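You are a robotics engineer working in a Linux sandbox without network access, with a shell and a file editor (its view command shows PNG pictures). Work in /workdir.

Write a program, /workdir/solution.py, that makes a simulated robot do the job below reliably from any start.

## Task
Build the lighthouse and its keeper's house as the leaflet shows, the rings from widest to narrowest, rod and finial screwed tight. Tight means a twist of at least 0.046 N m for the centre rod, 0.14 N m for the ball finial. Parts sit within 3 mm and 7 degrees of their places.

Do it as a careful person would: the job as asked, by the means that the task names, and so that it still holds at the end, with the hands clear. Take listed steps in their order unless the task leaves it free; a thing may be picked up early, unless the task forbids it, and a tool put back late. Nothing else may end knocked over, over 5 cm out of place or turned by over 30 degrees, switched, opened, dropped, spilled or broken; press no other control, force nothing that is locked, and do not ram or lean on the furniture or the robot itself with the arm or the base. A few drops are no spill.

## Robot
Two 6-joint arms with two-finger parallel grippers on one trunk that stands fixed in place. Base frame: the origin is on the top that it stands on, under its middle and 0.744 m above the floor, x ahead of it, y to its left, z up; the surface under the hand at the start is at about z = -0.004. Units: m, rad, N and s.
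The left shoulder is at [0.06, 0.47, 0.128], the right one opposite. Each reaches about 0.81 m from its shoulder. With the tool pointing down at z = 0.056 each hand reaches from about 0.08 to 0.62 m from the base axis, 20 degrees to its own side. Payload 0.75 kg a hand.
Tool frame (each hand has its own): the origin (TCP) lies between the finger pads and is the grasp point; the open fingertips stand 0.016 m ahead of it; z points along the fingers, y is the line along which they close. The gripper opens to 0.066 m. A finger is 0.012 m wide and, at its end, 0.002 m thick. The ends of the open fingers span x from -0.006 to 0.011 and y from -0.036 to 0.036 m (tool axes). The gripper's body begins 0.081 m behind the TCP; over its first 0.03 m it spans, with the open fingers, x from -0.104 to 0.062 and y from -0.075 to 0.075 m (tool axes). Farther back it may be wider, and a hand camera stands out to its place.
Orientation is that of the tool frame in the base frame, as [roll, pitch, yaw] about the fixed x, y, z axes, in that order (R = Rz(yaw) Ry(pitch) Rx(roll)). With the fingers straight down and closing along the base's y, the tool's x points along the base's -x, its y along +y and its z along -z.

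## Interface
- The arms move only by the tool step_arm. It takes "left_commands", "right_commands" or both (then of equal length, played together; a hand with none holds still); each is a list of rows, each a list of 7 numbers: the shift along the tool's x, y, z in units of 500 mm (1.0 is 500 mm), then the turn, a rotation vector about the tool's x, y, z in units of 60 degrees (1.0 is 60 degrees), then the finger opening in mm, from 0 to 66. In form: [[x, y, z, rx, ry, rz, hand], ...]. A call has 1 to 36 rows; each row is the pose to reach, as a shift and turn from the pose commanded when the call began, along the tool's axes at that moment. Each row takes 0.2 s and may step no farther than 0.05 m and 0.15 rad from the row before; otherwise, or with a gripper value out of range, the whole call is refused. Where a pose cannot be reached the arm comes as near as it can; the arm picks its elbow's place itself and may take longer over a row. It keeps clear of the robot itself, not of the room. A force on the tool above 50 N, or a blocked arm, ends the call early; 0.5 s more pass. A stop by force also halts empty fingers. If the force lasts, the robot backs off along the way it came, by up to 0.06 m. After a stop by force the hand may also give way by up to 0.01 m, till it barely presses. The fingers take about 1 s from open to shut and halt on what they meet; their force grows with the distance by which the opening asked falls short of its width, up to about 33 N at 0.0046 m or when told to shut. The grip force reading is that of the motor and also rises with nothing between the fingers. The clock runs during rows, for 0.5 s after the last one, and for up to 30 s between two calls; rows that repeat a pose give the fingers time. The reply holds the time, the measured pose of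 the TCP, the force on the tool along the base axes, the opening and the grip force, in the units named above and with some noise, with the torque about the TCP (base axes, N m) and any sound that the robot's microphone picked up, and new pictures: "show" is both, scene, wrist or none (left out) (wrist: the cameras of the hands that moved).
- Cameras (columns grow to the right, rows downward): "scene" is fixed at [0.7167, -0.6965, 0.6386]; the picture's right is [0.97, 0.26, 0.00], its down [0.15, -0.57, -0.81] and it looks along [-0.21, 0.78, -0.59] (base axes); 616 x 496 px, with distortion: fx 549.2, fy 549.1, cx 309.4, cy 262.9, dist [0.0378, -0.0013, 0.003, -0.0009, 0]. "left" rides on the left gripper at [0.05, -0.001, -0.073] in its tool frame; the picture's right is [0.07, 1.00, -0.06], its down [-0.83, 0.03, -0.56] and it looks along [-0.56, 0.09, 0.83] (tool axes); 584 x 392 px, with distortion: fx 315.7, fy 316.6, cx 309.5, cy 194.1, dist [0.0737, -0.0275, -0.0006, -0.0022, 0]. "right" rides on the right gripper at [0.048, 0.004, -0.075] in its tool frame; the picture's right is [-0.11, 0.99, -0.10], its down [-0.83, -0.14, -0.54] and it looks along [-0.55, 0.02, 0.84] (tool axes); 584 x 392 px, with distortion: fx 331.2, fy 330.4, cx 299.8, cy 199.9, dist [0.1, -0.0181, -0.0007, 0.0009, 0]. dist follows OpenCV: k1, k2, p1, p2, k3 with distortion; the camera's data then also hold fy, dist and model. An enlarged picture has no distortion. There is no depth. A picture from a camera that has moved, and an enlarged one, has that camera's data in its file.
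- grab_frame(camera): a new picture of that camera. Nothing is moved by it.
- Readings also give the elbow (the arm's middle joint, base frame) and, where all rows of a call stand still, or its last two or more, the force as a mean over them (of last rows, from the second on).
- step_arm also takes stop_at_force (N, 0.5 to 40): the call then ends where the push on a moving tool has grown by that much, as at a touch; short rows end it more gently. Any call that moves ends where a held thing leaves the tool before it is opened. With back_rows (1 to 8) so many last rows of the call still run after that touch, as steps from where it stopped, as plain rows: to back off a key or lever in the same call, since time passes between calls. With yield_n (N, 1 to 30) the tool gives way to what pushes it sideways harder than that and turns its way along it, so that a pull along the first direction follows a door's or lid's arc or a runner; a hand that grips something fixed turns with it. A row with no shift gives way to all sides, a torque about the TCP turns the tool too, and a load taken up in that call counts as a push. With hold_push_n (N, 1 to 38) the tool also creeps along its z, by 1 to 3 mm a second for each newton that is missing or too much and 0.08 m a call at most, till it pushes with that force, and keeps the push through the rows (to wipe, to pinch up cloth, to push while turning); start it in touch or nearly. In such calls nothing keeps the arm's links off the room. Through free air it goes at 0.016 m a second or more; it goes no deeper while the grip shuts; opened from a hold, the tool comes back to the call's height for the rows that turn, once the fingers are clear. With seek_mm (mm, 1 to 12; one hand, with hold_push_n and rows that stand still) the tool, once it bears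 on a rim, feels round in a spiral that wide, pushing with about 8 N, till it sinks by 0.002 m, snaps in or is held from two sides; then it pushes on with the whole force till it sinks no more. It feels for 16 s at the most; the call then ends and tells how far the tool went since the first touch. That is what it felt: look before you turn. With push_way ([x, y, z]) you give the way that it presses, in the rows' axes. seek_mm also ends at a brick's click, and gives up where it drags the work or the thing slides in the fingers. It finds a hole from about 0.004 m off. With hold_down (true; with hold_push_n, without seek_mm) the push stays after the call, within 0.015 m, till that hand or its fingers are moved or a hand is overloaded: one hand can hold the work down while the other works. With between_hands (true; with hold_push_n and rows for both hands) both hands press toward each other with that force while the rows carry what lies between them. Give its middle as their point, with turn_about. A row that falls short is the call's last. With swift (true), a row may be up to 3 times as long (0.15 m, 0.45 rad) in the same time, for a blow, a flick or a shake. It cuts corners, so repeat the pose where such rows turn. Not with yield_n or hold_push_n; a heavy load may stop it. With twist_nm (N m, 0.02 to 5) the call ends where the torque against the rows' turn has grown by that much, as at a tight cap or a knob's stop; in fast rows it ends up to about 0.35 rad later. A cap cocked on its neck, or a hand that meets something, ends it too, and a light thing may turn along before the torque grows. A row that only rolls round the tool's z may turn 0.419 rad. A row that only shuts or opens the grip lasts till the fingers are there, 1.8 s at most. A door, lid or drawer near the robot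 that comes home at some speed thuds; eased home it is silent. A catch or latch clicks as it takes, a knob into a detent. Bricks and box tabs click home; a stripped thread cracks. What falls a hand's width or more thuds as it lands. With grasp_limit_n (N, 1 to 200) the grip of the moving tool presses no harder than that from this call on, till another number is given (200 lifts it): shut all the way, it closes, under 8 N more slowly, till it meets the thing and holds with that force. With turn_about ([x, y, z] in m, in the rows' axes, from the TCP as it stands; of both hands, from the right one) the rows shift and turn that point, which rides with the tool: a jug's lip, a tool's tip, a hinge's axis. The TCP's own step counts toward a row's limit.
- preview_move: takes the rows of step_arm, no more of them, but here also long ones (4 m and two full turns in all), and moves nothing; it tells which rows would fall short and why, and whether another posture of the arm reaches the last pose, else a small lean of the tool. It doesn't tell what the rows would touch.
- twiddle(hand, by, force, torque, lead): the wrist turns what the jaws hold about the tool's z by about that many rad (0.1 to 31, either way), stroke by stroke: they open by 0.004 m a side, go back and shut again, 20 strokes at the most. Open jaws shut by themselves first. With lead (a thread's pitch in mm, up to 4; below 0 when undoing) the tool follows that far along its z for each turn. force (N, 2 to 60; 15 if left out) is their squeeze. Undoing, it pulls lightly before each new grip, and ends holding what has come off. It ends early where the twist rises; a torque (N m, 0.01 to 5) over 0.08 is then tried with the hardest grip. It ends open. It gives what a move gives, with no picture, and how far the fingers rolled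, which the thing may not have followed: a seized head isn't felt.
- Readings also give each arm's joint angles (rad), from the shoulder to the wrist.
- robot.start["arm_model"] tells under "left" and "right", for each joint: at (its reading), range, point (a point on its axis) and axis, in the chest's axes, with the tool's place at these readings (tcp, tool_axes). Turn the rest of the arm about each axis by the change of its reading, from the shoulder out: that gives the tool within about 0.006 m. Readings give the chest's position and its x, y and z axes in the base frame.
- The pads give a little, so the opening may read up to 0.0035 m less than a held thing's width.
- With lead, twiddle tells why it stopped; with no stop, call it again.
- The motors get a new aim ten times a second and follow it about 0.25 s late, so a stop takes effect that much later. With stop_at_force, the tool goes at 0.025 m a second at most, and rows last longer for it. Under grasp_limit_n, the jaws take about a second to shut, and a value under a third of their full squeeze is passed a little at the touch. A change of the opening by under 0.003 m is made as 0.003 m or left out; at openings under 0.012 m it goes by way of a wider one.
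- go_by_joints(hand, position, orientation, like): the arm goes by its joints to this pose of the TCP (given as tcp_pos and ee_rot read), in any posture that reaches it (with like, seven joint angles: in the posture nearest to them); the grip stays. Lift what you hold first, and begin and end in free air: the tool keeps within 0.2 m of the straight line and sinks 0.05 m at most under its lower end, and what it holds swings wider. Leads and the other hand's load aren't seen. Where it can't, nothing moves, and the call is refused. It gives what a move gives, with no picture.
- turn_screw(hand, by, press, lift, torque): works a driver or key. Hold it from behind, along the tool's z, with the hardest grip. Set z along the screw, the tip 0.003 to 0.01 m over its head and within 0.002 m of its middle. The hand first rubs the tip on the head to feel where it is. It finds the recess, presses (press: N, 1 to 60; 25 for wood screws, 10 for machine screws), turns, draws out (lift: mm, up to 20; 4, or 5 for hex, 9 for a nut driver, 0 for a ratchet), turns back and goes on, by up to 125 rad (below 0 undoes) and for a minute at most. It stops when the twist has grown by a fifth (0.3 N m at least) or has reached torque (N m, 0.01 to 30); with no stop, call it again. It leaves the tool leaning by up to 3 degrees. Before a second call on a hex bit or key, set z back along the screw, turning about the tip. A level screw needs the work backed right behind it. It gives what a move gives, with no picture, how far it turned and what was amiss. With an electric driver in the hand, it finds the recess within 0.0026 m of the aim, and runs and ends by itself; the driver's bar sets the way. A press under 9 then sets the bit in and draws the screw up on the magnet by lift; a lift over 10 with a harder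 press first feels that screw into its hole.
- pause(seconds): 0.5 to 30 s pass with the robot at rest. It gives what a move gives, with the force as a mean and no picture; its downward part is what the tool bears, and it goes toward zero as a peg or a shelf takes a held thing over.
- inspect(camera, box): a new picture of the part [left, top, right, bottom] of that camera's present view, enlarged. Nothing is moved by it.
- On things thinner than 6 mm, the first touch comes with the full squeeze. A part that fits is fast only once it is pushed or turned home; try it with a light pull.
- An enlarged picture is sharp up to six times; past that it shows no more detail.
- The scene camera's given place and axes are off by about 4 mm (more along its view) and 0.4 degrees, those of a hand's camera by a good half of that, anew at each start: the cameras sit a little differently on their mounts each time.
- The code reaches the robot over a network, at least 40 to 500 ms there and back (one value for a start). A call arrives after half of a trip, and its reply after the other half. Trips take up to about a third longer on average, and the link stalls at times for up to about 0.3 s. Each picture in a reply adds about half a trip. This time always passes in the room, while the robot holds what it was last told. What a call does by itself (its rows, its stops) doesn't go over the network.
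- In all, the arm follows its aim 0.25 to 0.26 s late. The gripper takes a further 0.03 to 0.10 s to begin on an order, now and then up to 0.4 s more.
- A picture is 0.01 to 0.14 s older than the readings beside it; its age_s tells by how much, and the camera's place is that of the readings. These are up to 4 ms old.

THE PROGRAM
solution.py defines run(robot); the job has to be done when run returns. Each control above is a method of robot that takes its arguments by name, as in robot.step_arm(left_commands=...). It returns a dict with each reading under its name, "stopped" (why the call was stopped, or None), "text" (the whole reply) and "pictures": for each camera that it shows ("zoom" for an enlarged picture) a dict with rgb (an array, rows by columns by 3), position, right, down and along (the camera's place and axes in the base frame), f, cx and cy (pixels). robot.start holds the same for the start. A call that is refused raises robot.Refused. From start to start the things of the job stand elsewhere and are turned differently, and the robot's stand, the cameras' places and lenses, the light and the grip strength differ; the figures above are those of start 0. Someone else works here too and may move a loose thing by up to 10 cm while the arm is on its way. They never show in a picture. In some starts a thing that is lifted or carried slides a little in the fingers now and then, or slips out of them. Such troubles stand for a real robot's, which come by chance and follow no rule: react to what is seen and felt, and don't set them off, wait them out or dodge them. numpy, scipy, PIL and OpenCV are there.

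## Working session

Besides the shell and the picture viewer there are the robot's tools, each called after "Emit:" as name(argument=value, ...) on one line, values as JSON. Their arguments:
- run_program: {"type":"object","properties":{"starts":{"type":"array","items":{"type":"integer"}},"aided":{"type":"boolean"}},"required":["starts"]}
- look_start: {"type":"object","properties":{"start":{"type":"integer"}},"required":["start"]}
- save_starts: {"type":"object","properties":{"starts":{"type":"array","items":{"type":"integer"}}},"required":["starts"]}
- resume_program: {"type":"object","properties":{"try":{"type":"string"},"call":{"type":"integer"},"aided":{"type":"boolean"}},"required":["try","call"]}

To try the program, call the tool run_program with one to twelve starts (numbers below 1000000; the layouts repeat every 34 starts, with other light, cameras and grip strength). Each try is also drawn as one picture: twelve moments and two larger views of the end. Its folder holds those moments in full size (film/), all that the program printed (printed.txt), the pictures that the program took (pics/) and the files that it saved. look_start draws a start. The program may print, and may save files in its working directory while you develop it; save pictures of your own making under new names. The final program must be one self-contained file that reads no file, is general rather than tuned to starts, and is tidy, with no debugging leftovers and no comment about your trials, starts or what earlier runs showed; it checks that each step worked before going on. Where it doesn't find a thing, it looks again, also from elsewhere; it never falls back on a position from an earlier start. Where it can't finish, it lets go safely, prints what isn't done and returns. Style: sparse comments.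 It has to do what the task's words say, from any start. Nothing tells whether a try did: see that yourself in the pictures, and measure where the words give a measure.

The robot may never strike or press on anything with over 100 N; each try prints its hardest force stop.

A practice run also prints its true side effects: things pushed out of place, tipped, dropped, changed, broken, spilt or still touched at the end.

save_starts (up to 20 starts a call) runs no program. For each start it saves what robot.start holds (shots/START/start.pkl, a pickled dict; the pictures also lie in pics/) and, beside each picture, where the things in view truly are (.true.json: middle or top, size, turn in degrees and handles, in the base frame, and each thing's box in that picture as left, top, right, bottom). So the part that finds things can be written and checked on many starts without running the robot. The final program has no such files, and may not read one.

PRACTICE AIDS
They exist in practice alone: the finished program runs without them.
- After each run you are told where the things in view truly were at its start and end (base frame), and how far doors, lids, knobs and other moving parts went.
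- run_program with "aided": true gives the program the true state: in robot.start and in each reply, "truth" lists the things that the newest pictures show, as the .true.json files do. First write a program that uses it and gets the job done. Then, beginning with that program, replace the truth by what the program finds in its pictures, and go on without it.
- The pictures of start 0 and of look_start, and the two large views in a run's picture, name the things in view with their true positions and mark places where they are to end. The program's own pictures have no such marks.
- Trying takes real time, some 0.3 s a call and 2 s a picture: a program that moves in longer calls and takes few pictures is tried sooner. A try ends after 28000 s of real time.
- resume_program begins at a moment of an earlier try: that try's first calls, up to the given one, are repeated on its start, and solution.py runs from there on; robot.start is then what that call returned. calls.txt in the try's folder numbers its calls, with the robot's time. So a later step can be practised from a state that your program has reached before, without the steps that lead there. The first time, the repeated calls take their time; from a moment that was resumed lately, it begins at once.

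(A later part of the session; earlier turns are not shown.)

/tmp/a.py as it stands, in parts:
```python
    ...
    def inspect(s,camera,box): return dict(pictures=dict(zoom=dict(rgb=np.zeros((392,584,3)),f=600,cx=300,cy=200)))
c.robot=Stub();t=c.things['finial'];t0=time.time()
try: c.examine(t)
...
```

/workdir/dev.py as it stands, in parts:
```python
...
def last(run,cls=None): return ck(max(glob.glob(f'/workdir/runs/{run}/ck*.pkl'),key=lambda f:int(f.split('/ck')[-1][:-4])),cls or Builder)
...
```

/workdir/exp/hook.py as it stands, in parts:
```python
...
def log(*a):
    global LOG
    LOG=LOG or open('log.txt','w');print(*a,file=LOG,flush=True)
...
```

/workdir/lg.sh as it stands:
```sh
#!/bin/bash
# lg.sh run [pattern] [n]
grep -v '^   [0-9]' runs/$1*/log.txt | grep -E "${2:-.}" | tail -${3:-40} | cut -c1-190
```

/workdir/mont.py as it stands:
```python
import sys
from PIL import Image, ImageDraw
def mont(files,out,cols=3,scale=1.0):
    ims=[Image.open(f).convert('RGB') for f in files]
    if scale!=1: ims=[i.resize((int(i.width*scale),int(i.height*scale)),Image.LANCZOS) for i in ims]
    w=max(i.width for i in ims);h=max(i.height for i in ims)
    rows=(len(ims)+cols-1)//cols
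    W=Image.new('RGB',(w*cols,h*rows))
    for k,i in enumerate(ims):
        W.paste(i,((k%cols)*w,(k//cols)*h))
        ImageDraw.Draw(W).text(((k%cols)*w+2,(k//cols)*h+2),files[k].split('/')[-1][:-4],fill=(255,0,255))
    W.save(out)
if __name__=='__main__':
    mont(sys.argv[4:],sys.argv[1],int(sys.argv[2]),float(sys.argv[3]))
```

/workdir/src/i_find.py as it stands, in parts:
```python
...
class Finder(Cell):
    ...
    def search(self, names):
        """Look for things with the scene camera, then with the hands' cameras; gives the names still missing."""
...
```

```bash
cd /workdir; sed -i "s/^c.robot=Stub();/c.robot=c.arms[0].robot=c.arms[1].robot=Stub();/" /tmp/a.py; cp /tmp/a.py t13.py; ./py t13.py
```

```text
lost sight of the finial 2.123436450958252Traceback (most recent call last):
  File "/workdir/t13.py", line 22, in <module>
    c.screw(t);print(time.time()-t0,c.offset(t))
    ~~~~~~~^^^
  File "/workdir/src/k_fit.py", line 138, in screw
    height, turner, stalls = self.offset(thing)[2], Turner(self, thing), 0
                                                    ~~~~~~^^^^^^^^^^^^^
  File "/workdir/src/k_fit.py", line 170, in __init__
    cell.hold_rock(self.brace)
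    ~~~~~~~~~~~~~~^^^^^^^^^^^^
  File "/workdir/src/k_fit.py", line 134, in hold_rock
    raise Setback('the hand slid off the rock')
dev.Setback: the hand slid off the rock
```

```bash
cd /workdir; sed -i "s/^c.look=lambda/Arm.bear_down=lambda s,f:None;c.look=lambda/" t13.py; ./py t13.py
```

```text
lost sight of the finial 2.1752538681030273
14.133437633514404 [-0.  0.  0.]
```

Emit:
run_program(starts=[111,116,118,54,55,56,57,58], aided=true)

```text
start 111: the program ran to its end; ended at 1399 s after 503 calls; force stops 0; side effects: none; picture: runs/028_start111/film.png
truly, at the start (base frame, m): rock base middle [0.439, -0.007, 0.013], turned 84.0 degrees; tower ring middle [0.669, -0.22, 0.008], turned -179.0 degrees; tower ring middle [0.448, -0.182, 0.01], turned -20.0 degrees; tower ring middle [0.429, 0.152, 0.01], turned 10.0 degrees; tower ring middle [0.537, -0.288, 0.01], turned 48.0 degrees; tower ring middle [0.513, 0.26, 0.01], turned 39.0 degrees; tower ring middle [0.623, 0.073, 0.01], turned -115.0 degrees; tower ring middle [0.543, 0.105, 0.01], turned 125.0 degrees; gallery middle [0.391, -0.25, 0.007], turned -103.0 degrees; beacon lens middle [0.617, 0.271, 0.008], turned 164.0 degrees; lamp glazing middle [0.323, 0.245, 0.01], turned -37.0 degrees; tower roof middle [0.565, -0.369, 0.007], turned 45.0 degrees; keeper house middle [0.371, 0.315, 0.018], turned -113.0 degrees; house roof middle [0.458, -0.37, 0.012], turned -16.0 degrees; chimney middle [0.463, 0.378, 0.008], turned -72.0 degrees; toy spruce middle [0.493, -0.445, 0.028], turned -169.0 degrees
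truly, at the end (base frame, m): rock base middle [0.393, 0.037, 0.013], turned 105.0 degrees; tower ring middle [0.67, -0.221, 0.008], turned -178.0 degrees; tower ring middle [0.448, -0.182, 0.01], turned -20.0 degrees; tower ring middle [0.423, 0.169, 0.01], turned -3.0 degrees; tower ring middle [0.536, -0.288, 0.01], turned 48.0 degrees; tower ring middle [0.512, 0.26, 0.01], turned 39.0 degrees; tower ring middle [0.623, 0.073, 0.01], turned -115.0 degrees; tower ring middle [0.542, 0.105, 0.01], turned 125.0 degrees; gallery middle [0.391, -0.25, 0.007], turned -103.0 degrees; beacon lens middle [0.616, 0.271, 0.008], turned 164.0 degrees; lamp glazing middle [0.321, 0.245, 0.01], turned -39.0 degrees; tower roof middle [0.565, -0.37, 0.007], turned 45.0 degrees; keeper house middle [0.37, 0.315, 0.018], turned -113.0 degrees; house roof middle [0.457, -0.371, 0.012], turned -15.0 degrees; chimney middle [0.462, 0.377, 0.008], turned -72.0 degrees; toy spruce middle [0.493, -0.445, 0.028], turned -169.0 degrees

start 116: the program ran to its end; ended at 1652 s after 744 calls; force stops 0; side effects: none; picture: runs/028_start116/film.png
truly, at the start (base frame, m): rock base middle [0.422, 0.043, 0.015], turned 101.0 degrees; tower ring middle [0.618, -0.313, 0.012], turned -56.0 degrees; tower ring middle [0.646, -0.176, 0.012], turned -48.0 degrees; tower ring middle [0.454, -0.214, 0.012], turned 54.0 degrees; tower ring middle [0.376, 0.209, 0.012], turned -117.0 degrees; tower ring middle [0.603, 0.105, 0.012], turned -4.0 degrees; tower ring middle [0.662, -0.071, 0.01], turned 100.0 degrees; tower ring middle [0.401, 0.393, 0.012], turned 157.0 degrees; gallery middle [0.427, -0.11, 0.009], turned 142.0 degrees; beacon lens middle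 [0.469, 0.435, 0.011], turned -30.0 degrees; lamp glazing middle [0.24, 0.329, 0.009], turned -18.0 degrees; tower roof middle [0.443, 0.3, 0.009], turned -6.0 degrees; keeper house middle [0.314, 0.387, 0.019], turned -126.0 degrees; house roof middle [0.38, -0.331, 0.009], turned -89.0 degrees; chimney middle [0.565, 0.313, 0.011], turned -151.0 degrees; toy spruce middle [0.48, -0.309, 0.029], turned -119.0 degrees
truly, at the end (base frame, m): rock base middle [0.411, 0.064, 0.015], turned 99.0 degrees; tower ring middle [0.618, -0.314, 0.012], turned -56.0 degrees; tower ring middle [0.647, -0.176, 0.012], turned -48.0 degrees; tower ring middle [0.454, -0.215, 0.012], turned 54.0 degrees; tower ring middle [0.376, 0.208, 0.012], turned -117.0 degrees; tower ring middle [0.604, 0.105, 0.012], turned -4.0 degrees; tower ring middle [0.663, -0.071, 0.01], turned 101.0 degrees; tower ring middle [0.401, 0.392, 0.012], turned 157.0 degrees; gallery middle [0.428, -0.11, 0.009], turned 142.0 degrees; beacon lens middle [0.47, 0.434, 0.011], turned -30.0 degrees; lamp glazing middle [0.24, 0.329, 0.009], turned -18.0 degrees; tower roof middle [0.444, 0.299, 0.009], turned -6.0 degrees; keeper house middle [0.315, 0.386, 0.019], turned -126.0 degrees; house roof middle [0.38, -0.331, 0.009], turned -89.0 degrees; chimney middle [0.565, 0.312, 0.011], turned -151.0 degrees; toy spruce middle [0.481, -0.31, 0.029], turned -119.0 degrees
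finial: stopped in row 9 (left hand): the held thing left the tool; the commanded pose is now the measured one
finial: stopped in row 7 (left hand): the held thing left the tool; the commanded pose is now the measured one

start 118: the program ran to its end; ended at 1631 s after 712 calls; force stops 0; side effects: none; picture: runs/028_start118/film.png
truly, at the start (base frame, m): rock base middle [0.465, -0.039, 0.014], turned 75.0 degrees; tower ring middle [0.516, -0.369, 0.011], turned 82.0 degrees; tower ring middle [0.481, 0.256, 0.011], turned -31.0 degrees; tower ring middle [0.325, -0.322, 0.006], turned 146.0 degrees; tower ring middle [0.411, 0.134, 0.011], turned -173.0 degrees; tower ring middle [0.492, -0.209, 0.011], turned -54.0 degrees; tower ring middle [0.421, -0.285, 0.011], turned 13.0 degrees; tower ring middle [0.644, 0.123, 0.011], turned -165.0 degrees; gallery middle [0.408, -0.202, 0.009], turned -29.0 degrees; beacon lens middle [0.561, 0.34, 0.01], turned -127.0 degrees; lamp glazing middle [0.339, 0.233, 0.009], turned 38.0 degrees; tower roof middle [0.643, -0.247, 0.009], turned 119.0 degrees; keeper house middle [0.395, 0.299, 0.019], turned 95.0 degrees; house roof middle [0.338, -0.42, 0.012], turned 130.0 degrees; chimney middle [0.645, 0.034, 0.01], turned 51.0 degrees; toy spruce middle [0.66, -0.342, 0.023], turned -26.0 degrees
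truly, at the end (base frame, m): rock base middle [0.402, 0.016, 0.014], turned 107.0 degrees; tower ring middle [0.515, -0.369, 0.011], turned 82.0 degrees; tower ring middle [0.479, 0.257, 0.011], turned -30.0 degrees; tower ring middle [0.325, -0.322, 0.006], turned 146.0 degrees; tower ring middle [0.406, 0.149, 0.011], turned 170.0 degrees; tower ring middle [0.49, -0.209, 0.011], turned -54.0 degrees; tower ring middle [0.42, -0.285, 0.011], turned 13.0 degrees; tower ring middle [0.642, 0.124, 0.011], turned -165.0 degrees; gallery middle [0.407, -0.202, 0.009], turned -29.0 degrees; beacon lens middle [0.559, 0.341, 0.01], turned -127.0 degrees; lamp glazing middle [0.339, 0.233, 0.009], turned 38.0 degrees; tower roof middle [0.641, -0.246, 0.009], turned 119.0 degrees; keeper house middle [0.393, 0.299, 0.019], turned 95.0 degrees; house roof middle [0.335, -0.42, 0.012], turned 129.0 degrees; chimney middle [0.643, 0.035, 0.01], turned 51.0 degrees; toy spruce middle [0.66, -0.342, 0.023], turned -26.0 degrees
finial: lost sight of the finial

start 54: the program ran to its end; ended at 1534 s after 652 calls; force stops 0; side effects: none; picture: runs/028_start54/film.png
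truly, at the start (base frame, m): rock base middle [0.405, -0.079, 0.013], turned 92.0 degrees; tower ring middle [0.479, -0.355, 0.01], turned 60.0 degrees; tower ring middle [0.383, -0.364, 0.01], turned -55.0 degrees; tower ring middle [0.278, -0.353, 0.005], turned -119.0 degrees; tower ring middle [0.412, 0.131, 0.01], turned -94.0 degrees; tower ring middle [0.601, -0.275, 0.01], turned -43.0 degrees; tower ring middle [0.506, 0.294, 0.01], turned -99.0 degrees; tower ring middle [0.558, -0.46, 0.01], turned 73.0 degrees; gallery middle [0.388, -0.267, 0.007], turned -60.0 degrees; beacon lens middle [0.594, -0.087, 0.009], turned 20.0 degrees; lamp glazing middle [0.272, 0.186, 0.007], turned -37.0 degrees; tower roof middle [0.598, -0.166, 0.007], turned -138.0 degrees; keeper house middle [0.353, 0.235, 0.018], turned -100.0 degrees; house roof middle [0.35, 0.133, 0.013], turned 97.0 degrees; chimney middle [0.426, 0.288, 0.009], turned -159.0 degrees; toy spruce middle [0.548, -0.321, 0.027], turned -165.0 degrees
truly, at the end (base frame, m): rock base middle [0.39, -0.052, 0.013], turned 91.0 degrees; tower ring middle [0.481, -0.357, 0.01], turned 60.0 degrees; tower ring middle [0.384, -0.366, 0.01], turned -55.0 degrees; tower ring middle [0.278, -0.353, 0.005], turned -119.0 degrees; tower ring middle [0.414, 0.129, 0.01], turned -94.0 degrees; tower ring middle [0.602, -0.276, 0.01], turned -43.0 degrees; tower ring middle [0.507, 0.292, 0.01], turned -99.0 degrees; tower ring middle [0.56, -0.461, 0.01], turned 73.0 degrees; gallery middle [0.389, -0.268, 0.007], turned -60.0 degrees; beacon lens middle [0.596, -0.089, 0.009], turned 20.0 degrees; lamp glazing middle [0.272, 0.186, 0.007], turned -37.0 degrees; tower roof middle [0.599, -0.167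, 0.007], turned -138.0 degrees; keeper house middle [0.354, 0.233, 0.018], turned -100.0 degrees; house roof middle [0.352, 0.131, 0.013], turned 97.0 degrees; chimney middle [0.427, 0.286, 0.009], turned -159.0 degrees; toy spruce middle [0.55, -0.323, 0.027], turned -165.0 degrees
finial: lost sight of the finial
finial: lost sight of the finial

start 55: the program ran to its end; ended at 1274 s after 525 calls; force stops 0; side effects: none; picture: runs/028_start55/film.png
truly, at the start (base frame, m): rock base middle [0.422, -0.019, 0.012], turned 105.0 degrees; tower ring middle [0.673, -0.187, 0.007], turned 85.0 degrees; tower ring middle [0.262, 0.231, 0.003], turned 51.0 degrees; tower ring middle [0.461, -0.327, 0.009], turned 14.0 degrees; tower ring middle [0.575, 0.227, 0.009], turned 168.0 degrees; tower ring middle [0.396, -0.444, 0.007], turned -129.0 degrees; tower ring middle [0.54, -0.359, 0.009], turned -87.0 degrees; tower ring middle [0.422, 0.349, 0.009], turned -87.0 degrees; gallery middle [0.354, -0.318, 0.0], turned -43.0 degrees; beacon lens middle [0.619, -0.004, 0.008], turned -99.0 degrees; lamp glazing middle [0.34, 0.219, 0.012], turned 152.0 degrees; tower roof middle [0.648, -0.325, 0.006], turned 154.0 degrees; keeper house middle [0.365, 0.155, 0.017], turned -46.0 degrees; house roof middle [0.45, -0.243, 0.012], turned -33.0 degrees; chimney middle [0.531, 0.332, 0.008], turned 8.0 degrees; toy spruce middle [0.532, -0.182, 0.026], turned 145.0 degrees
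truly, at the end (base frame, m): rock base middle [0.413, -0.01, 0.012], turned 107.0 degrees; tower ring middle [0.674, -0.187, 0.007], turned 85.0 degrees; tower ring middle [0.262, 0.231, 0.003], turned 51.0 degrees; tower ring middle [0.462, -0.327, 0.009], turned 14.0 degrees; tower ring middle [0.575, 0.227, 0.009], turned 168.0 degrees; tower ring middle [0.395, -0.445, 0.007], turned -129.0 degrees; tower ring middle [0.54, -0.359, 0.009], turned -87.0 degrees; tower ring middle [0.422, 0.348, 0.009], turned -87.0 degrees; gallery middle [0.354, -0.318, 0.0], turned -43.0 degrees; beacon lens middle [0.619, -0.005, 0.008], turned -99.0 degrees; lamp glazing middle [0.34, 0.219, 0.012], turned 152.0 degrees; tower roof middle [0.648, -0.325, 0.006], turned 154.0 degrees; keeper house middle [0.365, 0.155, 0.017], turned -46.0 degrees; house roof middle [0.45, -0.243, 0.012], turned -33.0 degrees; chimney middle [0.531, 0.331, 0.008], turned 8.0 degrees; toy spruce middle [0.533, -0.182, 0.026], turned 145.0 degrees

start 56: the program ran to its end; ended at 2424 s after 1007 calls; force stops 0; side effects: none; picture: runs/028_start56/film.png
truly, at the start (base frame, m): rock base middle [0.461, -0.049, 0.018], turned 71.0 degrees; tower ring middle [0.645, -0.148, 0.015], turned 84.0 degrees; tower ring middle [0.433, -0.226, 0.015], turned -59.0 degrees; tower ring middle [0.416, -0.306, 0.015], turned 70.0 degrees; tower ring middle [0.64, -0.04, 0.015], turned -152.0 degrees; tower ring middle [0.438, -0.452, 0.015], turned 35.0 degrees; tower ring middle [0.344, -0.411, 0.015], turned -51.0 degrees; tower ring middle [0.445, 0.274, 0.015], turned -39.0 degrees; gallery middle [0.454, 0.125, 0.012], turned 21.0 degrees; beacon lens middle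 [0.466, 0.334, 0.014], turned -180.0 degrees; lamp glazing middle [0.549, 0.218, 0.018], turned -140.0 degrees; tower roof middle [0.658, 0.243, 0.012], turned 28.0 degrees; keeper house middle [0.391, 0.237, 0.023], turned -104.0 degrees; house roof middle [0.32, -0.308, 0.016], turned -55.0 degrees; chimney middle [0.392, 0.391, 0.005], turned -177.0 degrees; toy spruce middle [0.528, -0.394, 0.033], turned 49.0 degrees
truly, at the end (base frame, m): rock base middle [0.399, 0.015, 0.018], turned 102.0 degrees; tower ring middle [0.643, -0.148, 0.015], turned 84.0 degrees; tower ring middle [0.431, -0.226, 0.015], turned -59.0 degrees; tower ring middle [0.414, -0.306, 0.015], turned 70.0 degrees; tower ring middle [0.638, -0.04, 0.015], turned -152.0 degrees; tower ring middle [0.436, -0.452, 0.015], turned 35.0 degrees; tower ring middle [0.342, -0.411, 0.015], turned -51.0 degrees; tower ring middle [0.443, 0.274, 0.015], turned -39.0 degrees; gallery middle [0.455, 0.132, 0.012], turned 17.0 degrees; beacon lens middle [0.464, 0.334, 0.014], turned -180.0 degrees; lamp glazing middle [0.547, 0.218, 0.018], turned -140.0 degrees; tower roof middle [0.656, 0.243, 0.012], turned 28.0 degrees; keeper house middle [0.389, 0.237, 0.023], turned -104.0 degrees; house roof middle [0.316, -0.308, 0.016], turned -55.0 degrees; chimney middle [0.392, 0.391, 0.005], turned -177.0 degrees; toy spruce middle [0.526, -0.394, 0.033], turned 49.0 degrees
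rod: lost sight of the rod
finial: lost sight of the finial
finial: lost sight of the finial
finial: lost sight of the finial

start 57: the program ran to its end; ended at 1507 s after 593 calls; force stops 0; side effects: none; picture: runs/028_start57/film.png
truly, at the start (base frame, m): rock base middle [0.4, -0.112, 0.014], turned 68.0 degrees; tower ring middle [0.535, -0.431, 0.011], turned -14.0 degrees; tower ring middle [0.388, 0.04, 0.011], turned 164.0 degrees; tower ring middle [0.226, -0.373, 0.005], turned -25.0 degrees; tower ring middle [0.409, -0.37, 0.011], turned -148.0 degrees; tower ring middle [0.526, 0.055, 0.011], turned -69.0 degrees; tower ring middle [0.335, -0.558, 0.005], turned -96.0 degrees; tower ring middle [0.408, 0.205, 0.011], turned 57.0 degrees; gallery middle [0.333, -0.353, 0.008], turned -115.0 degrees; beacon lens middle [0.588, -0.059, 0.01], turned 128.0 degrees; lamp glazing middle [0.508, 0.236, 0.014], turned -30.0 degrees; tower roof middle [0.558, -0.307, 0.008], turned -9.0 degrees; keeper house middle [0.31, 0.2, 0.013], turned 34.0 degrees; house roof middle [0.308, -0.478, 0.014], turned -60.0 degrees; chimney middle [0.593, 0.114, 0.01], turned -105.0 degrees; toy spruce middle [0.494, -0.499, 0.029], turned 136.0 degrees
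truly, at the end (base frame, m): rock base middle [0.355, -0.129, 0.014], turned 58.0 degrees; tower ring middle [0.535, -0.431, 0.011], turned -14.0 degrees; tower ring middle [0.389, 0.041, 0.011], turned 164.0 degrees; tower ring middle [0.226, -0.373, 0.005], turned -25.0 degrees; tower ring middle [0.409, -0.37, 0.011], turned -148.0 degrees; tower ring middle [0.526, 0.055, 0.011], turned -69.0 degrees; tower ring middle [0.335, -0.558, 0.005], turned -96.0 degrees; tower ring middle [0.409, 0.205, 0.011], turned 57.0 degrees; gallery middle [0.333, -0.353, 0.008], turned -115.0 degrees; beacon lens middle [0.588, -0.059, 0.01], turned 128.0 degrees; lamp glazing middle [0.508, 0.236, 0.014], turned -30.0 degrees; tower roof middle [0.558, -0.306, 0.008], turned -9.0 degrees; keeper house middle [0.31, 0.2, 0.013], turned 34.0 degrees; house roof middle [0.309, -0.478, 0.014], turned -60.0 degrees; chimney middle [0.593, 0.114, 0.01], turned -105.0 degrees; toy spruce middle [0.494, -0.499, 0.029], turned 136.0 degrees
finial: lost sight of the finial
finial: the left arm does not reach so far

start 58: the program ran to its end; ended at 216 s after 220 calls; force stops 0; side effects: none; picture: runs/028_start58/film.png
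truly, at the start (base frame, m): rock base middle [0.421, -0.006, 0.019], turned 93.0 degrees; tower ring middle [0.57, -0.415, 0.016], turned -173.0 degrees; tower ring middle [0.284, 0.262, 0.014], turned -82.0 degrees; tower ring middle [0.358, -0.372, 0.01], turned 30.0 degrees; tower ring middle [0.633, -0.052, 0.016], turned -60.0 degrees; tower ring middle [0.553, 0.252, 0.016], turned 120.0 degrees; tower ring middle [0.536, 0.358, 0.016], turned 140.0 degrees; tower ring middle [0.664, -0.225, 0.016], turned 157.0 degrees; gallery middle [0.413, -0.215, 0.013], turned -94.0 degrees; beacon lens middle [0.494, 0.112, 0.014], turned 174.0 degrees; lamp glazing middle [0.333, 0.175, 0.019], turned -129.0 degrees; tower roof middle [0.435, -0.423, 0.013], turned 9.0 degrees; keeper house middle [0.333, 0.318, 0.024], turned 178.0 degrees; house roof middle [0.424, -0.304, 0.018], turned -18.0 degrees; chimney middle [0.331, 0.374, 0.014], turned -71.0 degrees; toy spruce middle [0.648, -0.337, 0.034], turned -8.0 degrees
truly, at the end (base frame, m): rock base middle [0.421, -0.006, 0.019], turned 93.0 degrees; tower ring middle [0.57, -0.415, 0.016], turned -173.0 degrees; tower ring middle [0.284, 0.262, 0.014], turned -82.0 degrees; tower ring middle [0.358, -0.372, 0.01], turned 30.0 degrees; tower ring middle [0.633, -0.052, 0.016], turned -60.0 degrees; tower ring middle [0.553, 0.252, 0.016], turned 120.0 degrees; tower ring middle [0.536, 0.358, 0.016], turned 140.0 degrees; tower ring middle [0.664, -0.225, 0.016], turned 157.0 degrees; gallery middle [0.413, -0.215, 0.013], turned -94.0 degrees; beacon lens middle [0.494, 0.112, 0.014], turned 174.0 degrees; lamp glazing middle [0.333, 0.175, 0.019], turned -129.0 degrees; tower roof middle [0.435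, -0.423, 0.013], turned 9.0 degrees; keeper house middle [0.333, 0.318, 0.024], turned 178.0 degrees; house roof middle [0.424, -0.304, 0.018], turned -18.0 degrees; chimney middle [0.331, 0.374, 0.014], turned -71.0 degrees; toy spruce middle [0.648, -0.337, 0.034], turned -8.0 degrees
d the cap and the finial
rod: lost sight of the rock and the spruce and the house and the roof and the chimney and the rod and the ring 1 and the ring 2 and the ring 3 and the ring 4 and the ring 5 and the ring 6 and the ring 7 and the gallery and the lens and the glazing and the cap and the finial
rod: lost sight of the rock and the spruce and the house and the roof and the chimney and the rod and the ring 1 and the ring 2 and the ring 3 and the ring 4 and the ring 5 and the ring 6 and the ring 7 and the gallery and the lens and the glazing and the cap and the finial
rod: lost sight of the rock and the spruce and the house and the roof and the chimney and the rod and the ring 1 and the ring 2 and the ring 3 and the ring 4 and the ring 5 and the ring 6 and the ring 7 and the gallery and the lens and the glazing and the cap and the finial
rod: lost sight of the rock and the spruce and the house and the roof and the chimney and the rod and the ring 1 and the ring 2 and the ring 3 and the ring 4 and the ring 5 and the ring 6 and the ring 7 and the gallery and the lens and the glazing and the cap and the finial
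rod: lost sight of the rock and the spruce and the house and the roof and the chimney and the rod and the ring 1 and the ring 2 and the ring 3 and the ring 4 and the ring 5 and the ring 6 and the ring 7 and the gallery and the lens and the glazing and the cap and the finial
rod: lost sight of the rock and the spruce and the house and the roof and the chimney and the rod and the ring 1 and the ring 2 and the ring 3 and the ring 4 and the ring 5 and the ring 6 and the ring 7 and the gallery and the lens and the glazing and the cap and the finial
rod: lost sight of the rock and the spruce and the house and the roof and the chimney and the rod and the ring 1 and the ring 2 and the ring 3 and the ring 4 and the ring 5 and the ring 6 and the ring 7 and the gallery and the lens and the glazing and the cap and the finial
rod: lost sight of the rock and the spruce and the house and the roof and the chimney and the rod and the ring 1 and the ring 2 and the ring 3 and the ring 4 and the ring 5 and the ring 6 and the ring 7 and the gallery and the lens and the glazing and the cap and the finial
rod: lost sight of the rock and the spruce and the house and the roof and the chimney and the rod and the ring 1 and the ring 2 and the ring 3 and the ring 4 and the ring 5 and the ring 6 and the ring 7 and the gallery and the lens and the glazing and the cap and the finial
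```

```bash
cd /workdir; grep -h '^!' runs/028_*/log.txt | sed 's/\[[0-9]* step_arm\]//; s/row [0-9]*/row N/; s/[0-9]\.[0-9]*/X/g' | sort | uniq -c | sort -rn | head -5 | cut -c1-250; cat > st.sh <<'E'
#!/bin/bash
grep -E '^#.*(stroke|TURNER|SETB|examined|sits|STEP (rod|fin)|DONE (rod|fin))' runs/$1/log.txt | sed -E 's/ t[0-9]+ r[0-9]+ stroke//; s/ +/ /g' | cut -c1-130
E
./st.sh 028_start55
```

```text
     12 !    stopped in row N (left hand): the torque grew by the amount asked; the commanded pose is now the measured one 
      3 !    stopped in row N (right hand): the torque grew by the amount asked; the commanded pose is now the measured one 
      2 !    stopped in row N (left hand): the held thing left the tool; the commanded pose is now the measured one 
#4 t6 r4 STEP rod
#83 t164 r182 TURNER h 5.2 left 157.5 home 10 lean 50 brace [-9.2 -6.9 16.5]
#90 10 0.05 1-20 tz 0.31/0.33 run 0.40 w10.7 sq12 [0.5 0.2 5.3] rock [426.7 -27.4] 104.4
#97 10 0.05 1-20 tz 0.31/0.34 run 0.79 w10.7 sq14 [0.5 0.2 4.9] rock [426.4 -28.1] 104.4
#104 10 0.05 1-20 tz 0.26/0.31 run 1.19 w10.7 sq13 [0.6 0.2 4.5] rock [426.1 -28.2] 104.4
#111 10 0.05 1-20 tz 0.27/0.33 run 1.58 w10.7 sq12 [0.6 0.2 4.1] rock [425.7 -28.1] 104.4
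#118 10 0.05 1-20 tz 0.27/0.35 run 1.98 w10.7 sq12 [0.6 0.2 3.7] rock [425.4 -27.4] 104.4
#125 10 0.05 1-20 tz 0.35/0.36 run 2.37 w10.7 sq14 [0.6 0.2 3.3] rock [425.4 -26.3] 104.4
#132 10 0.05 1-20 tz 0.32/0.35 run 2.77 w10.7 sq12 [0.6 0.2 2.9] rock [424.9 -26.8] 104.4
#139 10 0.05 1-20 tz 0.28/0.28 run 3.17 w10.7 sq11 [0.6 0.2 2.5] rock [424.7 -27. ] 104.4
#146 10 0.05 1-20 tz 0.32/0.31 run 3.56 w10.7 sq13 [0.6 0.2 2.1] rock [424.5 -26.9] 104.3
#153 10 0.05 1-20 tz 0.31/0.30 run 3.96 w10.4 sq13 [0.6 0.2 1.7] rock [424.4 -26. ] 104.3
#160 10 0.05 1-20 tz 0.28/0.32 run 4.35 w10.7 sq13 [0.6 0.2 1.3] rock [424.4 -25.3] 104.3
#167 10 0.05 1-20 tz 0.32/0.35 run 4.75 w10.7 sq13 [0.6 0.2 0.9] rock [424.4 -25.3] 104.3
#174 200 0.07 5-15 tz 0.26/0.34 run 4.96 w10.4 sq34 [0.6 0.2 0.7] rock [424.6 -25.6] 104.3
#181 200 0.07 5-15 tz 0.24/0.26 run 5.17 w10.4 sq33 [0.6 0.2 0.5] rock [424.6 -25.8] 104.4
#188 200 0.07 5-15 tz 0.29/0.30 run 5.37 w10.4 sq33 [0.5 0.2 0.3] rock [424.7 -25.9] 104.4
#195 200 0.07 5-15 tz 0.26/0.26 run 5.58 w10.4 sq33 [0.5 0.2 0.1] rock [424.5 -26.3] 104.4
#202 200 0.07 5-15 tz 0.29/0.34 run 5.79 w10.4 sq33 [ 0.5 0.2 -0. ] rock [424.3 -26.4] 104.4
#209 200 0.07 5-15 tz 0.26/0.26 run 6.00 w10.4 sq32 [ 0.5 0.2 -0. ] rock [423.9 -26.4] 104.4
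#216 200 0.07 5-15 tz 0.27/0.31 run 6.21 w10.4 sq32 [ 0.5 0.2 -0. ] rock [423.9 -26.5] 104.4
#223 200 0.07 5-15 tz 0.30/0.29 run 6.42 w10.4 sq34 [ 0.5 0.2 -0. ] rock [423.6 -26.5] 104.4
#230 200 0.07 5-15 tz 0.41/0.29 run 6.62 w10.4 sq33 [ 0.5 0.2 -0. ] rock [423.7 -26.6] 104.4
#237 200 0.03 5-15 tz 0.42/0.29 run 6.83 w10.4 sq33 [ 0.5 0.2 -0. ] rock [423.7 -27. ] 104.4
#244 200 0.12 5-15 tz 0.35/0.28 run 7.04 w10.4 sq33 [ 0.5 0.2 -0. ] rock [423.7 -27.1] 104.4
#249 t605 r1850 sits True
#249 t605 r1850 DONE rod [-0. -0. -0.] rock [424.4 -26.1] 105.9
#249 t605 r1850 STEP finial
#252 t611 r1856 examined finial tilt 1 -> 2
#301 t692 r1955 TURNER h 7.4 left 150.0 home 9 lean 50 brace [-6.2 -2.9 18.1]
#308 10 0.05 1-19 tz 0.33/0.37 run 0.38 w20.7 sq8 [-0. 0. 7.1] rock [424.3 -26.1] 106.0
#315 10 0.05 1-19 tz 0.34/0.32 run 0.75 w21.1 sq10 [-0. 0. 6.8] rock [424.1 -26. ] 106.0
#322 10 0.05 1-19 tz 0.31/0.29 run 1.12 w21.5 sq8 [0. 0.1 6.5] rock [424.1 -26.1] 106.0
#329 10 0.05 1-19 tz 0.31/0.32 run 1.50 w20.7 sq9 [0. 0.1 6.2] rock [424.1 -26.3] 106.0
#336 10 0.05 1-19 tz 0.37/0.35 run 1.88 w21.1 sq9 [0. 0.1 5.8] rock [424. -26.1] 105.9
#343 10 0.05 1-19 tz 0.34/0.34 run 2.25 w21.5 sq9 [0. 0.1 5.5] rock [424. -26.2] 105.9
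#350 10 0.05 1-19 tz 0.32/0.32 run 2.62 w20.4 sq9 [0. 0.1 5.1] rock [424.2 -26.1] 105.9
#357 10 0.05 1-19 tz 0.32/0.29 run 3.00 w20.7 sq10 [0. 0.1 4.7] rock [424.2 -26.1] 105.9
#364 10 0.05 1-19 tz 0.32/0.30 run 3.37 w21.5 sq9 [0. 0.1 4.4] rock [424.3 -26.2] 105.9
#371 10 0.05 1-19 tz 0.35/0.36 run 3.75 w20.7 sq10 [0. 0.1 4. ] rock [424.3 -26. ] 105.9
#378 10 0.05 1-19 tz 0.36/0.33 run 4.12 w21.1 sq9 [0. 0.1 3.6] rock [424.3 -25.9] 105.9
#385 10 0.05 1-19 tz 0.34/0.31 run 4.50 w21.1 sq9 [0. 0.1 3.3] rock [424.3 -26. ] 105.9
#392 10 0.05 1-19 tz 0.34/0.31 run 4.88 w20.7 sq9 [0. 0.1 2.9] rock [424.3 -25.8] 105.9
#399 10 0.05 1-19 tz 0.30/0.33 run 5.25 w20.7 sq8 [0. 0.1 2.6] rock [424.2 -25.9] 105.9
#406 10 0.05 1-19 tz 0.32/0.35 run 5.63 w21.1 sq10 [0. 0.1 2.2] rock [424.3 -25.9] 105.9
#413 10 0.05 1-19 tz 0.34/0.29 run 6.00 w21.1 sq9 [0. 0.1 1.8] rock [424.3 -25.8] 105.9
#420 10 0.05 1-19 tz 0.30/0.31 run 6.38 w20.7 sq8 [0. 0.1 1.5] rock [424.4 -25.8] 105.9
#427 10 0.05 1-19 tz 0.42/0.33 run 6.75 w20.4 sq9 [0. 0.1 1.1] rock [424.4 -25.7] 105.9
#434 200 0.18 4-14 tz 0.50/0.29 run 6.96 w17.8 sq33 [0. 0.1 0.9] rock [423.6 -25.2] 105.9
#441 200 0.18 4-14 tz 0.52/0.31 run 7.17 w18.1 sq34 [0. 0.1 0.7] rock [422. -23.5] 105.9
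#448 200 0.18 4-14 tz 0.46/0.30 run 7.38 w17.8 sq33 [0. 0.1 0.5] rock [420.3 -21.9] 105.9
#455 200 0.18 4-14 tz 0.44/0.30 run 7.58 w20.0 sq33 [0. 0.1 0.3] rock [419.2 -20.7] 105.9
#462 200 0.18 4-14 tz 0.53/0.33 run 7.79 w20.7 sq34 [0. 0.1 0.1] rock [418.7 -20.2] 105.9
#469 200 0.18 4-14 tz 0.54/0.32 run 8.00 w20.4 sq33 [-0. 0.1 0. ] rock [418.7 -20.3] 105.9
#476 200 0.18 4-14 tz 0.51/0.28 run 8.21 w20.7 sq33 [-0. 0.1 0. ] rock [418.9 -20.7] 105.9
#483 200 0.18 4-14 tz 0.50/0.31 run 8.42 w18.1 sq33 [-0. 0.1 0. ] rock [418.2 -20.3] 105.9
#490 200 0.18 4-14 tz 0.64/0.30 run 8.62 w20.7 sq33 [-0. 0.1 0. ] rock [417.5 -19.8] 105.9
#497 200 0.18 4-14 tz 0.54/0.34 run 8.83 w20.4 sq33 [-0. 0.1 0. ] rock [417.2 -19.7] 105.9
#504 200 0.03 4-14 tz 0.65/0.33 run 9.04 w20.7 sq33 [-0. 0.1 0. ] rock [417.2 -19.9] 105.9
#511 200 0.1 4-14 tz 0.43/0.25 run 9.25 w20.0 sq32 [-0. 0.1 0. ] rock [417.1 -19.9] 105.9
#518 200 0.25 4-14 tz 0.58/0.23 run 9.46 w20.4 sq33 [-0. 0.1 0. ] rock [416.9 -19.8] 105.9
#523 t1262 r2913 sits True
#523 t1262 r2913 DONE finial [ 0. -0. -0.] rock [417. -20.] 107.0
```

```bash
cd /workdir; cat > sk.py <<'E'
import sys,re
for run in sys.argv[1:]:
    print('==',run);cur=[];last=None
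    def flush():
        global cur
        if cur: print('  ',' '.join(cur))
        cur=[]
    for l in open(f'runs/{run}/log.txt'):
        if l[0]!='#': continue
        if ' stroke ' in l:
            m=re.search(r'stroke (\d+).*? (\d+)-(\d+) (STALL)? ?tz (\S+)/(\S+) run (\S+) w(\S+).*rock \[(.*)\] (\S+)',l);g=m.groups();p=[float(x) for x in g[8].split()]
            d=0 if last is None else ((p[0]-last[0])**2+(p[1]-last[1])**2)**.5;last=p
            if not cur or sq!=g[0]: cur.append(f'[{g[0]}N @{float(g[6]):.1f} {g[1]}-{g[2]}]')
            sq=g[0];cur.append(f"{100*(float(g[4])-float(g[5])):.0f}{'S' if g[3] else ''}"+(f'>{d:.0f}' if d>1.5 else '')+('w' if 12<float(g[7])<19.5 or float(g[7])<9.5 else ''))
        elif re.search('TURNER|SETB|examined|sits|DONE (rod|fin)',l): flush();last=None;print(re.sub(' +',' ',l.strip())[:125])
    flush()
E
python3 sk.py 028_start{111,116,118,54,56,57}
```

```text
== 028_start111
#77 t204 r242 TURNER h 5.0 left 150.0 home 10 lean 50 brace None
   [10N @0.4 1-19] 6 -1 2 -9 -4 1 -3 6 2 5 -2 5 [200N @4.7 5-15] -1 4 11 16 19 -10S 14 6>2w 5>10w -41S -50S 9
#249 t686 r742 sits True
#249 t686 r742 DONE rod [-0. 0. -0.] rock [437.4 -7.4] 83.7
#259 t710 r768 examined finial tilt 17 -> 18
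#308 t813 r897 TURNER h 6.1 left 150.0 home 9 lean 50 brace [ 1.8 4.5 19.3]
   [10N @0.4 1-19] -1 -4 4 -6 -2 -2 3 0 -7 0 1 1 3 7>2w 6>3w [200N @5.8 4-14] 18>6w 34>5w 32>5w 31>6w 26>6w 20>3w 23>4w 9>2w 13>3w 18>2w 14>2w 27>2w
#501 t1385 r3269 sits True
#501 t1385 r3269 DONE finial [-0. -0. -0.] rock [386.2 20.7] 97.1
== 028_start116
#86 t178 r218 TURNER h 6.4 left 187.5 home 12 lean 50 brace [-0.8 0.1 17.4]
   [10N @0.5 1-24] -2 5 0 1 2 1 0 4 -1 4 6 4 [200N @6.0 7-17] 6 14 19 24 1 7 17 17 9 7 9 6
#275 t691 r1451 sits True
#275 t691 r1451 DONE rod [-0. -0. 0.] rock [422.2 43. ] 99.0
#283 t709 r1469 examined finial tilt 0 -> 1
#328 t793 r1583 TURNER h 6.1 left 180.0 home 12 lean 40 brace [-1. -0.9 17. ]Traceback (most recent call last):
  File "/workdir/sk.py", line 11, in <module>
    m=re.search(r'stroke (\d+).*? (\d+)-(\d+) (STALL)? ?tz (\S+)/(\S+) run (\S+) w(\S+).*rock \[(.*)\] (\S+)',l);g=m.groups();p=[float(x) for x in g[8].split()]
                                                                                                                   ^^^^^^^^
AttributeError: 'NoneType' object has no attribute 'groups'
```

```bash
cd /workdir; sed -i "s/if ' stroke ' in l:/if ' tz ' in l:/" sk.py; python3 sk.py 028_start{116,118,54,56,57} | tail -n +7; for s in 111 116 118 54 56 57; do ./lg.sh 028_start$s FINISHED; done
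```

```text
#328 t793 r1583 TURNER h 6.1 left 180.0 home 12 lean 40 brace [-1. -0.9 17. ]
   [10N @0.5 1-23] 1 1 -2 0 5 4 -2 7 -1 1 0 -6 [200N @5.7 7-17] 42 44>2 45>3 33w 18>8w 23>2w -33S>2w
#467 t1194 r2887 SETBACK stopped in row 9 (left hand): the held thing left the tool; the commanded pose is now the measured o
#487 t1244 r2939 TURNER h 0.6 left 322.5 home 21 lean 0 brace [-7.4 -4.8 16.2]
   [200N @0.2 16-26] 35w 49>3 41>2 41>2 30>2w -11w 12 21w -3>4 7 40>2 -2>2 13 42>3w 43w 41>2 19 9 13 8>2 2 -9w -10 11 0 13S
#675 t1499 r3790 SETBACK stopped in row 7 (left hand): the held thing left the tool; the commanded pose is now the measured o
#695 t1550 r3862 TURNER h -0.8 left 187.5 home 12 lean 30 brace [-7.1 -9.2 16.7]
   [200N @0.2 7-17] 22w 21 12 15 14 39>4w
#742 t1639 r4036 sits True
#742 t1639 r4036 DONE finial [ 0. -0. 0.] rock [408.1 62.7] 98.4
== 028_start118
#84 t157 r172 TURNER h 6.1 left 112.5 home 7 lean 50 brace [ 1. -1.4 17.8]
   [10N @0.3 1-14] -2 9 2 1 5 0 2 4 -3 -1 -1 4 3 7 5 -5 0 0 3 0 [200N @5.6 2-12] -1 -2 -4 -2 16 12 14 17 -31S 15>2 12 3>6w 2>7w
#321 t689 r1977 sits True
#321 t689 r1977 DONE rod [ 0. 0. -0.] rock [466.2 -22.9] 80.4
#334 t720 r2008 examined finial tilt 4 -> 2
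#385 t811 r2122 TURNER h 6.9 left 127.5 home 8 lean 60 brace [-2.2 -2.8 22.7]
   [10N @0.3 1-16] 2 5 3 8 -4 0 4 2 1 0 6 2 -3 2 4 2 -7 4 -29 5 [200N @6.5 3-13] 2 18w 22>6w 21>2w 22>4w 29>4w 22>5w 26>7w 21>3w 23>4w -44S>2
#607 t1388 r4004 SETBACK lost sight of the finial < step screw stroke stroke
#636 t1451 r4094 TURNER h 0.1 left 157.5 home 10 lean 50 brace [-10.3 -6.8 16. ]
   [200N @0.2 5-15] 25w 28>7w 27>2w 25>2w 26>2w 26>2w 20>2w 25>2w 19>2w 19>2w
#710 t1617 r4781 sits True
#710 t1617 r4781 DONE finial [-0. -0. -0.] rock [407. 14.2] 102.7
== 028_start54
#82 t169 r186 TURNER h 4.0 right 142.5 home 10 lean 50 brace [-2.6 2.7 16.2]
   [10N @0.3 1-18] -8 -1 2 -3 -1 -6 1 1 -4 -4 [200N @3.6 5-5] -31S 2>2 -6 0 -1 -41S -3 -7 -1 12 19 13
#244 t565 r908 sits True
#244 t565 r908 DONE rod [-0. 0. 0.] rock [408. -87.9] 91.7
#257 t595 r933 examined finial tilt 0 -> 1
#306 t685 r1041 TURNER h 6.0 left 120.0 home 8 lean 50 brace [ 3.1 -1.4 21. ]
   [10N @0.3 1-15] -4 -3 -7 -7 7 -3 -1 -3 -4 3 -2 -8 0 -6 1 -5 4 -1 [200N @5.5 3-13] 34>4w 40w 44>2w 46w 43 -25Sw
#479 t1136 r2819 SETBACK lost sight of the finial < step screw stroke stroke
#507 t1198 r2896 TURNER h 0.2 left 127.5 home 8 lean 50 brace [-3.8 -4.2 21.6]
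   [200N @0.2 3-13] 38w 51>6w 42w -24S
#540 t1272 r3095 SETBACK lost sight of the finial < step screw stroke stroke
#568 t1334 r3161 TURNER h 0.3 left 142.5 home 9 lean 50 brace [-1.5 -2.9 18.2]
   [200N @0.2 4-14] 32w 55>2w 51>2w 40>7w 55>2 51>3 35w 49 42w 50w 47
#650 t1521 r3779 sits True
#650 t1521 r3779 DONE finial [0. 0. 0.] rock [398.2 -62. ] 96.0
== 028_start56
#83 t170 r197 TURNER h 6.2 left 105.0 home 7 lean 50 brace [-0.7 -1. 18.6]
   [10N @0.2 1-13] -2 -8 3 1 -7 -3 2 18 19 -1 -5 -2 0 0 -10 -1 -3 2 -3 -4 0 -1 [200N @5.7 2-12] -5 1 -2 16 8 0 8 12 -49S
#305 t728 r2344 SETBACK lost sight of the rod < step screw stroke stroke
#334 t791 r2423 TURNER h -0.0 left 105.0 home 7 lean 50 brace [ 2. 2. 18.4]
   [200N @0.2 2-12] 7 10 12 11 10 2 7 15 7
#403 t943 r2594 sits True
#403 t943 r2594 DONE rod [-0. 0. -0.] rock [459.5 -71.4] 69.1
#414 t974 r2617 examined finial tilt 1 -> 1
#462 t1065 r2709 TURNER h 7.0 left 112.5 home 7 lean 60 brace [-3. -4.1 21.6]
   [10N @0.3 1-14] -3 -1 -7 -1 -41 4 2 -4 -3 3 -4 -1 -13 -1 -1 -5 -1 -3 1 3 -1 -4 [200N @5.9 2-12] -1 3 -1 -6 1 13 11>5w 14>6w 12>3w 11>7w 16>6w 19>3w 12>10w 9>7w 29>4w 15>9w
#731 t1778 r5598 SETBACK lost sight of the finial < step screw sits watch watch
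#757 t1836 r5660 TURNER h -0.2 left 135.0 home 9 lean 50 brace [-2.6 -2.4 17.8]
   [200N @0.2 4-14] 3w 11>5w 20w 24>5w 11w -41S
#804 t1947 r6059 SETBACK lost sight of the finial < step screw stroke stroke
#833 t2009 r6132 TURNER h -0.0 left 150.0 home 10 lean 50 brace [-0.9 -0.3 20.4]
   [200N @0.2 5-15] 1w 17>5w 3>4w 0>3w 15>2w 10w 8>2w 10>2w -56S>2w
#901 t2168 r6730 SETBACK lost sight of the finial < step screw stroke stroke
#930 t2231 r6797 TURNER h 0.1 left 172.5 home 11 lean 50 brace [ 4.6 4.6 18.5]
   [200N @0.2 6-16] 21w 19>2w 17w 21w 10w 30w 29w 12 3 28w
#1005 t2411 r7574 sits True
#1005 t2411 r7574 DONE finial [ 0. -0. 0.] rock [400.8 -8.3] 100.2
== 028_start57
#82 t191 r224 TURNER h 4.2 right 150.0 home 11 lean 50 brace [ 1. -0.4 17.8]
   [10N @0.4 1-19] -55 -5 9 0 -3 -2 0 -4 -2 -2 [200N @4.0 6-16] 4 -1 -4 0 -5 3 -6 -6 5 5 5
#235 t605 r1776 sits True
#235 t605 r1776 DONE rod [-0. 0. -0.] rock [ 399.5 -118.5] 68.0
#243 t620 r1795 examined finial tilt 5 -> 3
#292 t718 r1908 TURNER h 6.2 right 142.5 home 10 lean 50 brace [-3.5 0.8 16.8]
   [10N @0.3 1-18] 1 0 -2 -1 0 -5 0 -7 -2 -1 -1 -3 5 19 1 -30 [200N @5.9 5-15] 3 -1 11>9w 2 9>7w 23 3>2w -3>8w -10>7w -20S
#479 t1239 r3314 SETBACK lost sight of the finial < step screw stroke stroke
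#500 t1292 r3374 SETBACK the left arm does not reach so far < step screw __init__ __init__ hold_rock glide
#516 t1339 r3423 TURNER h 0.0 right 165.0 home 10 lean 10 brace [11.1 -8.4 18.4]
   [200N @0.2 5-15] 21 14 21 16 15 19 16 16 14 15
#591 t1493 r3642 sits True
#591 t1493 r3642 DONE finial [-0. -0. 0.] rock [ 352.7 -137.2] 58.3
#503 t1399 r3276 FINISHED
#744 t1652 r4045 FINISHED
#712 t1631 r4790 FINISHED
#652 t1534 r3788 FINISHED
#1007 t2424 r7582 FINISHED
#593 t1506 r3651 FINISHED
```

```bash
cd /workdir; ./st.sh 028_start111 | tail -18 | head -7; python3 mont.py v/a.png 4 0.6 $(ls runs/028_start111/L04{0,1,2,3}*.jpg | head -12)
```

```text
#392 10 0.05 1-19 tz 0.24/0.23 run 4.50 w21.1 sq10 [ 0. -0. 1.8] rock [433.6 -1.5] 83.6
#399 10 0.05 1-19 tz 0.28/0.25 run 4.88 w21.8 sq8 [ 0. -0. 1.4] rock [433.4 -1.2] 83.6
#406 10 0.05 1-19 tz 0.29/0.22 run 5.25 w19.0 sq8 [ 0. -0. 1.1] rock [431.8 -0.1] 83.6
#413 10 0.05 1-19 tz 0.36/0.30 run 5.63 w18.9 sq9 [0. 0. 0.7] rock [429.2 1.6] 83.6
#420 200 0.18 4-14 tz 0.43/0.25 run 5.83 w17.6 sq33 [0. 0. 0.5] rock [423.5 3. ] 86.4
#427 200 0.18 4-14 tz 0.55/0.21 run 6.04 w18.6 sq33 [-0. 0. 0.3] rock [419. 5.1] 88.2
#434 200 0.18 4-14 tz 0.56/0.24 run 6.25 w18.2 sq33 [-0. 0. 0.1] rock [414.1 7.2] 90.7
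```

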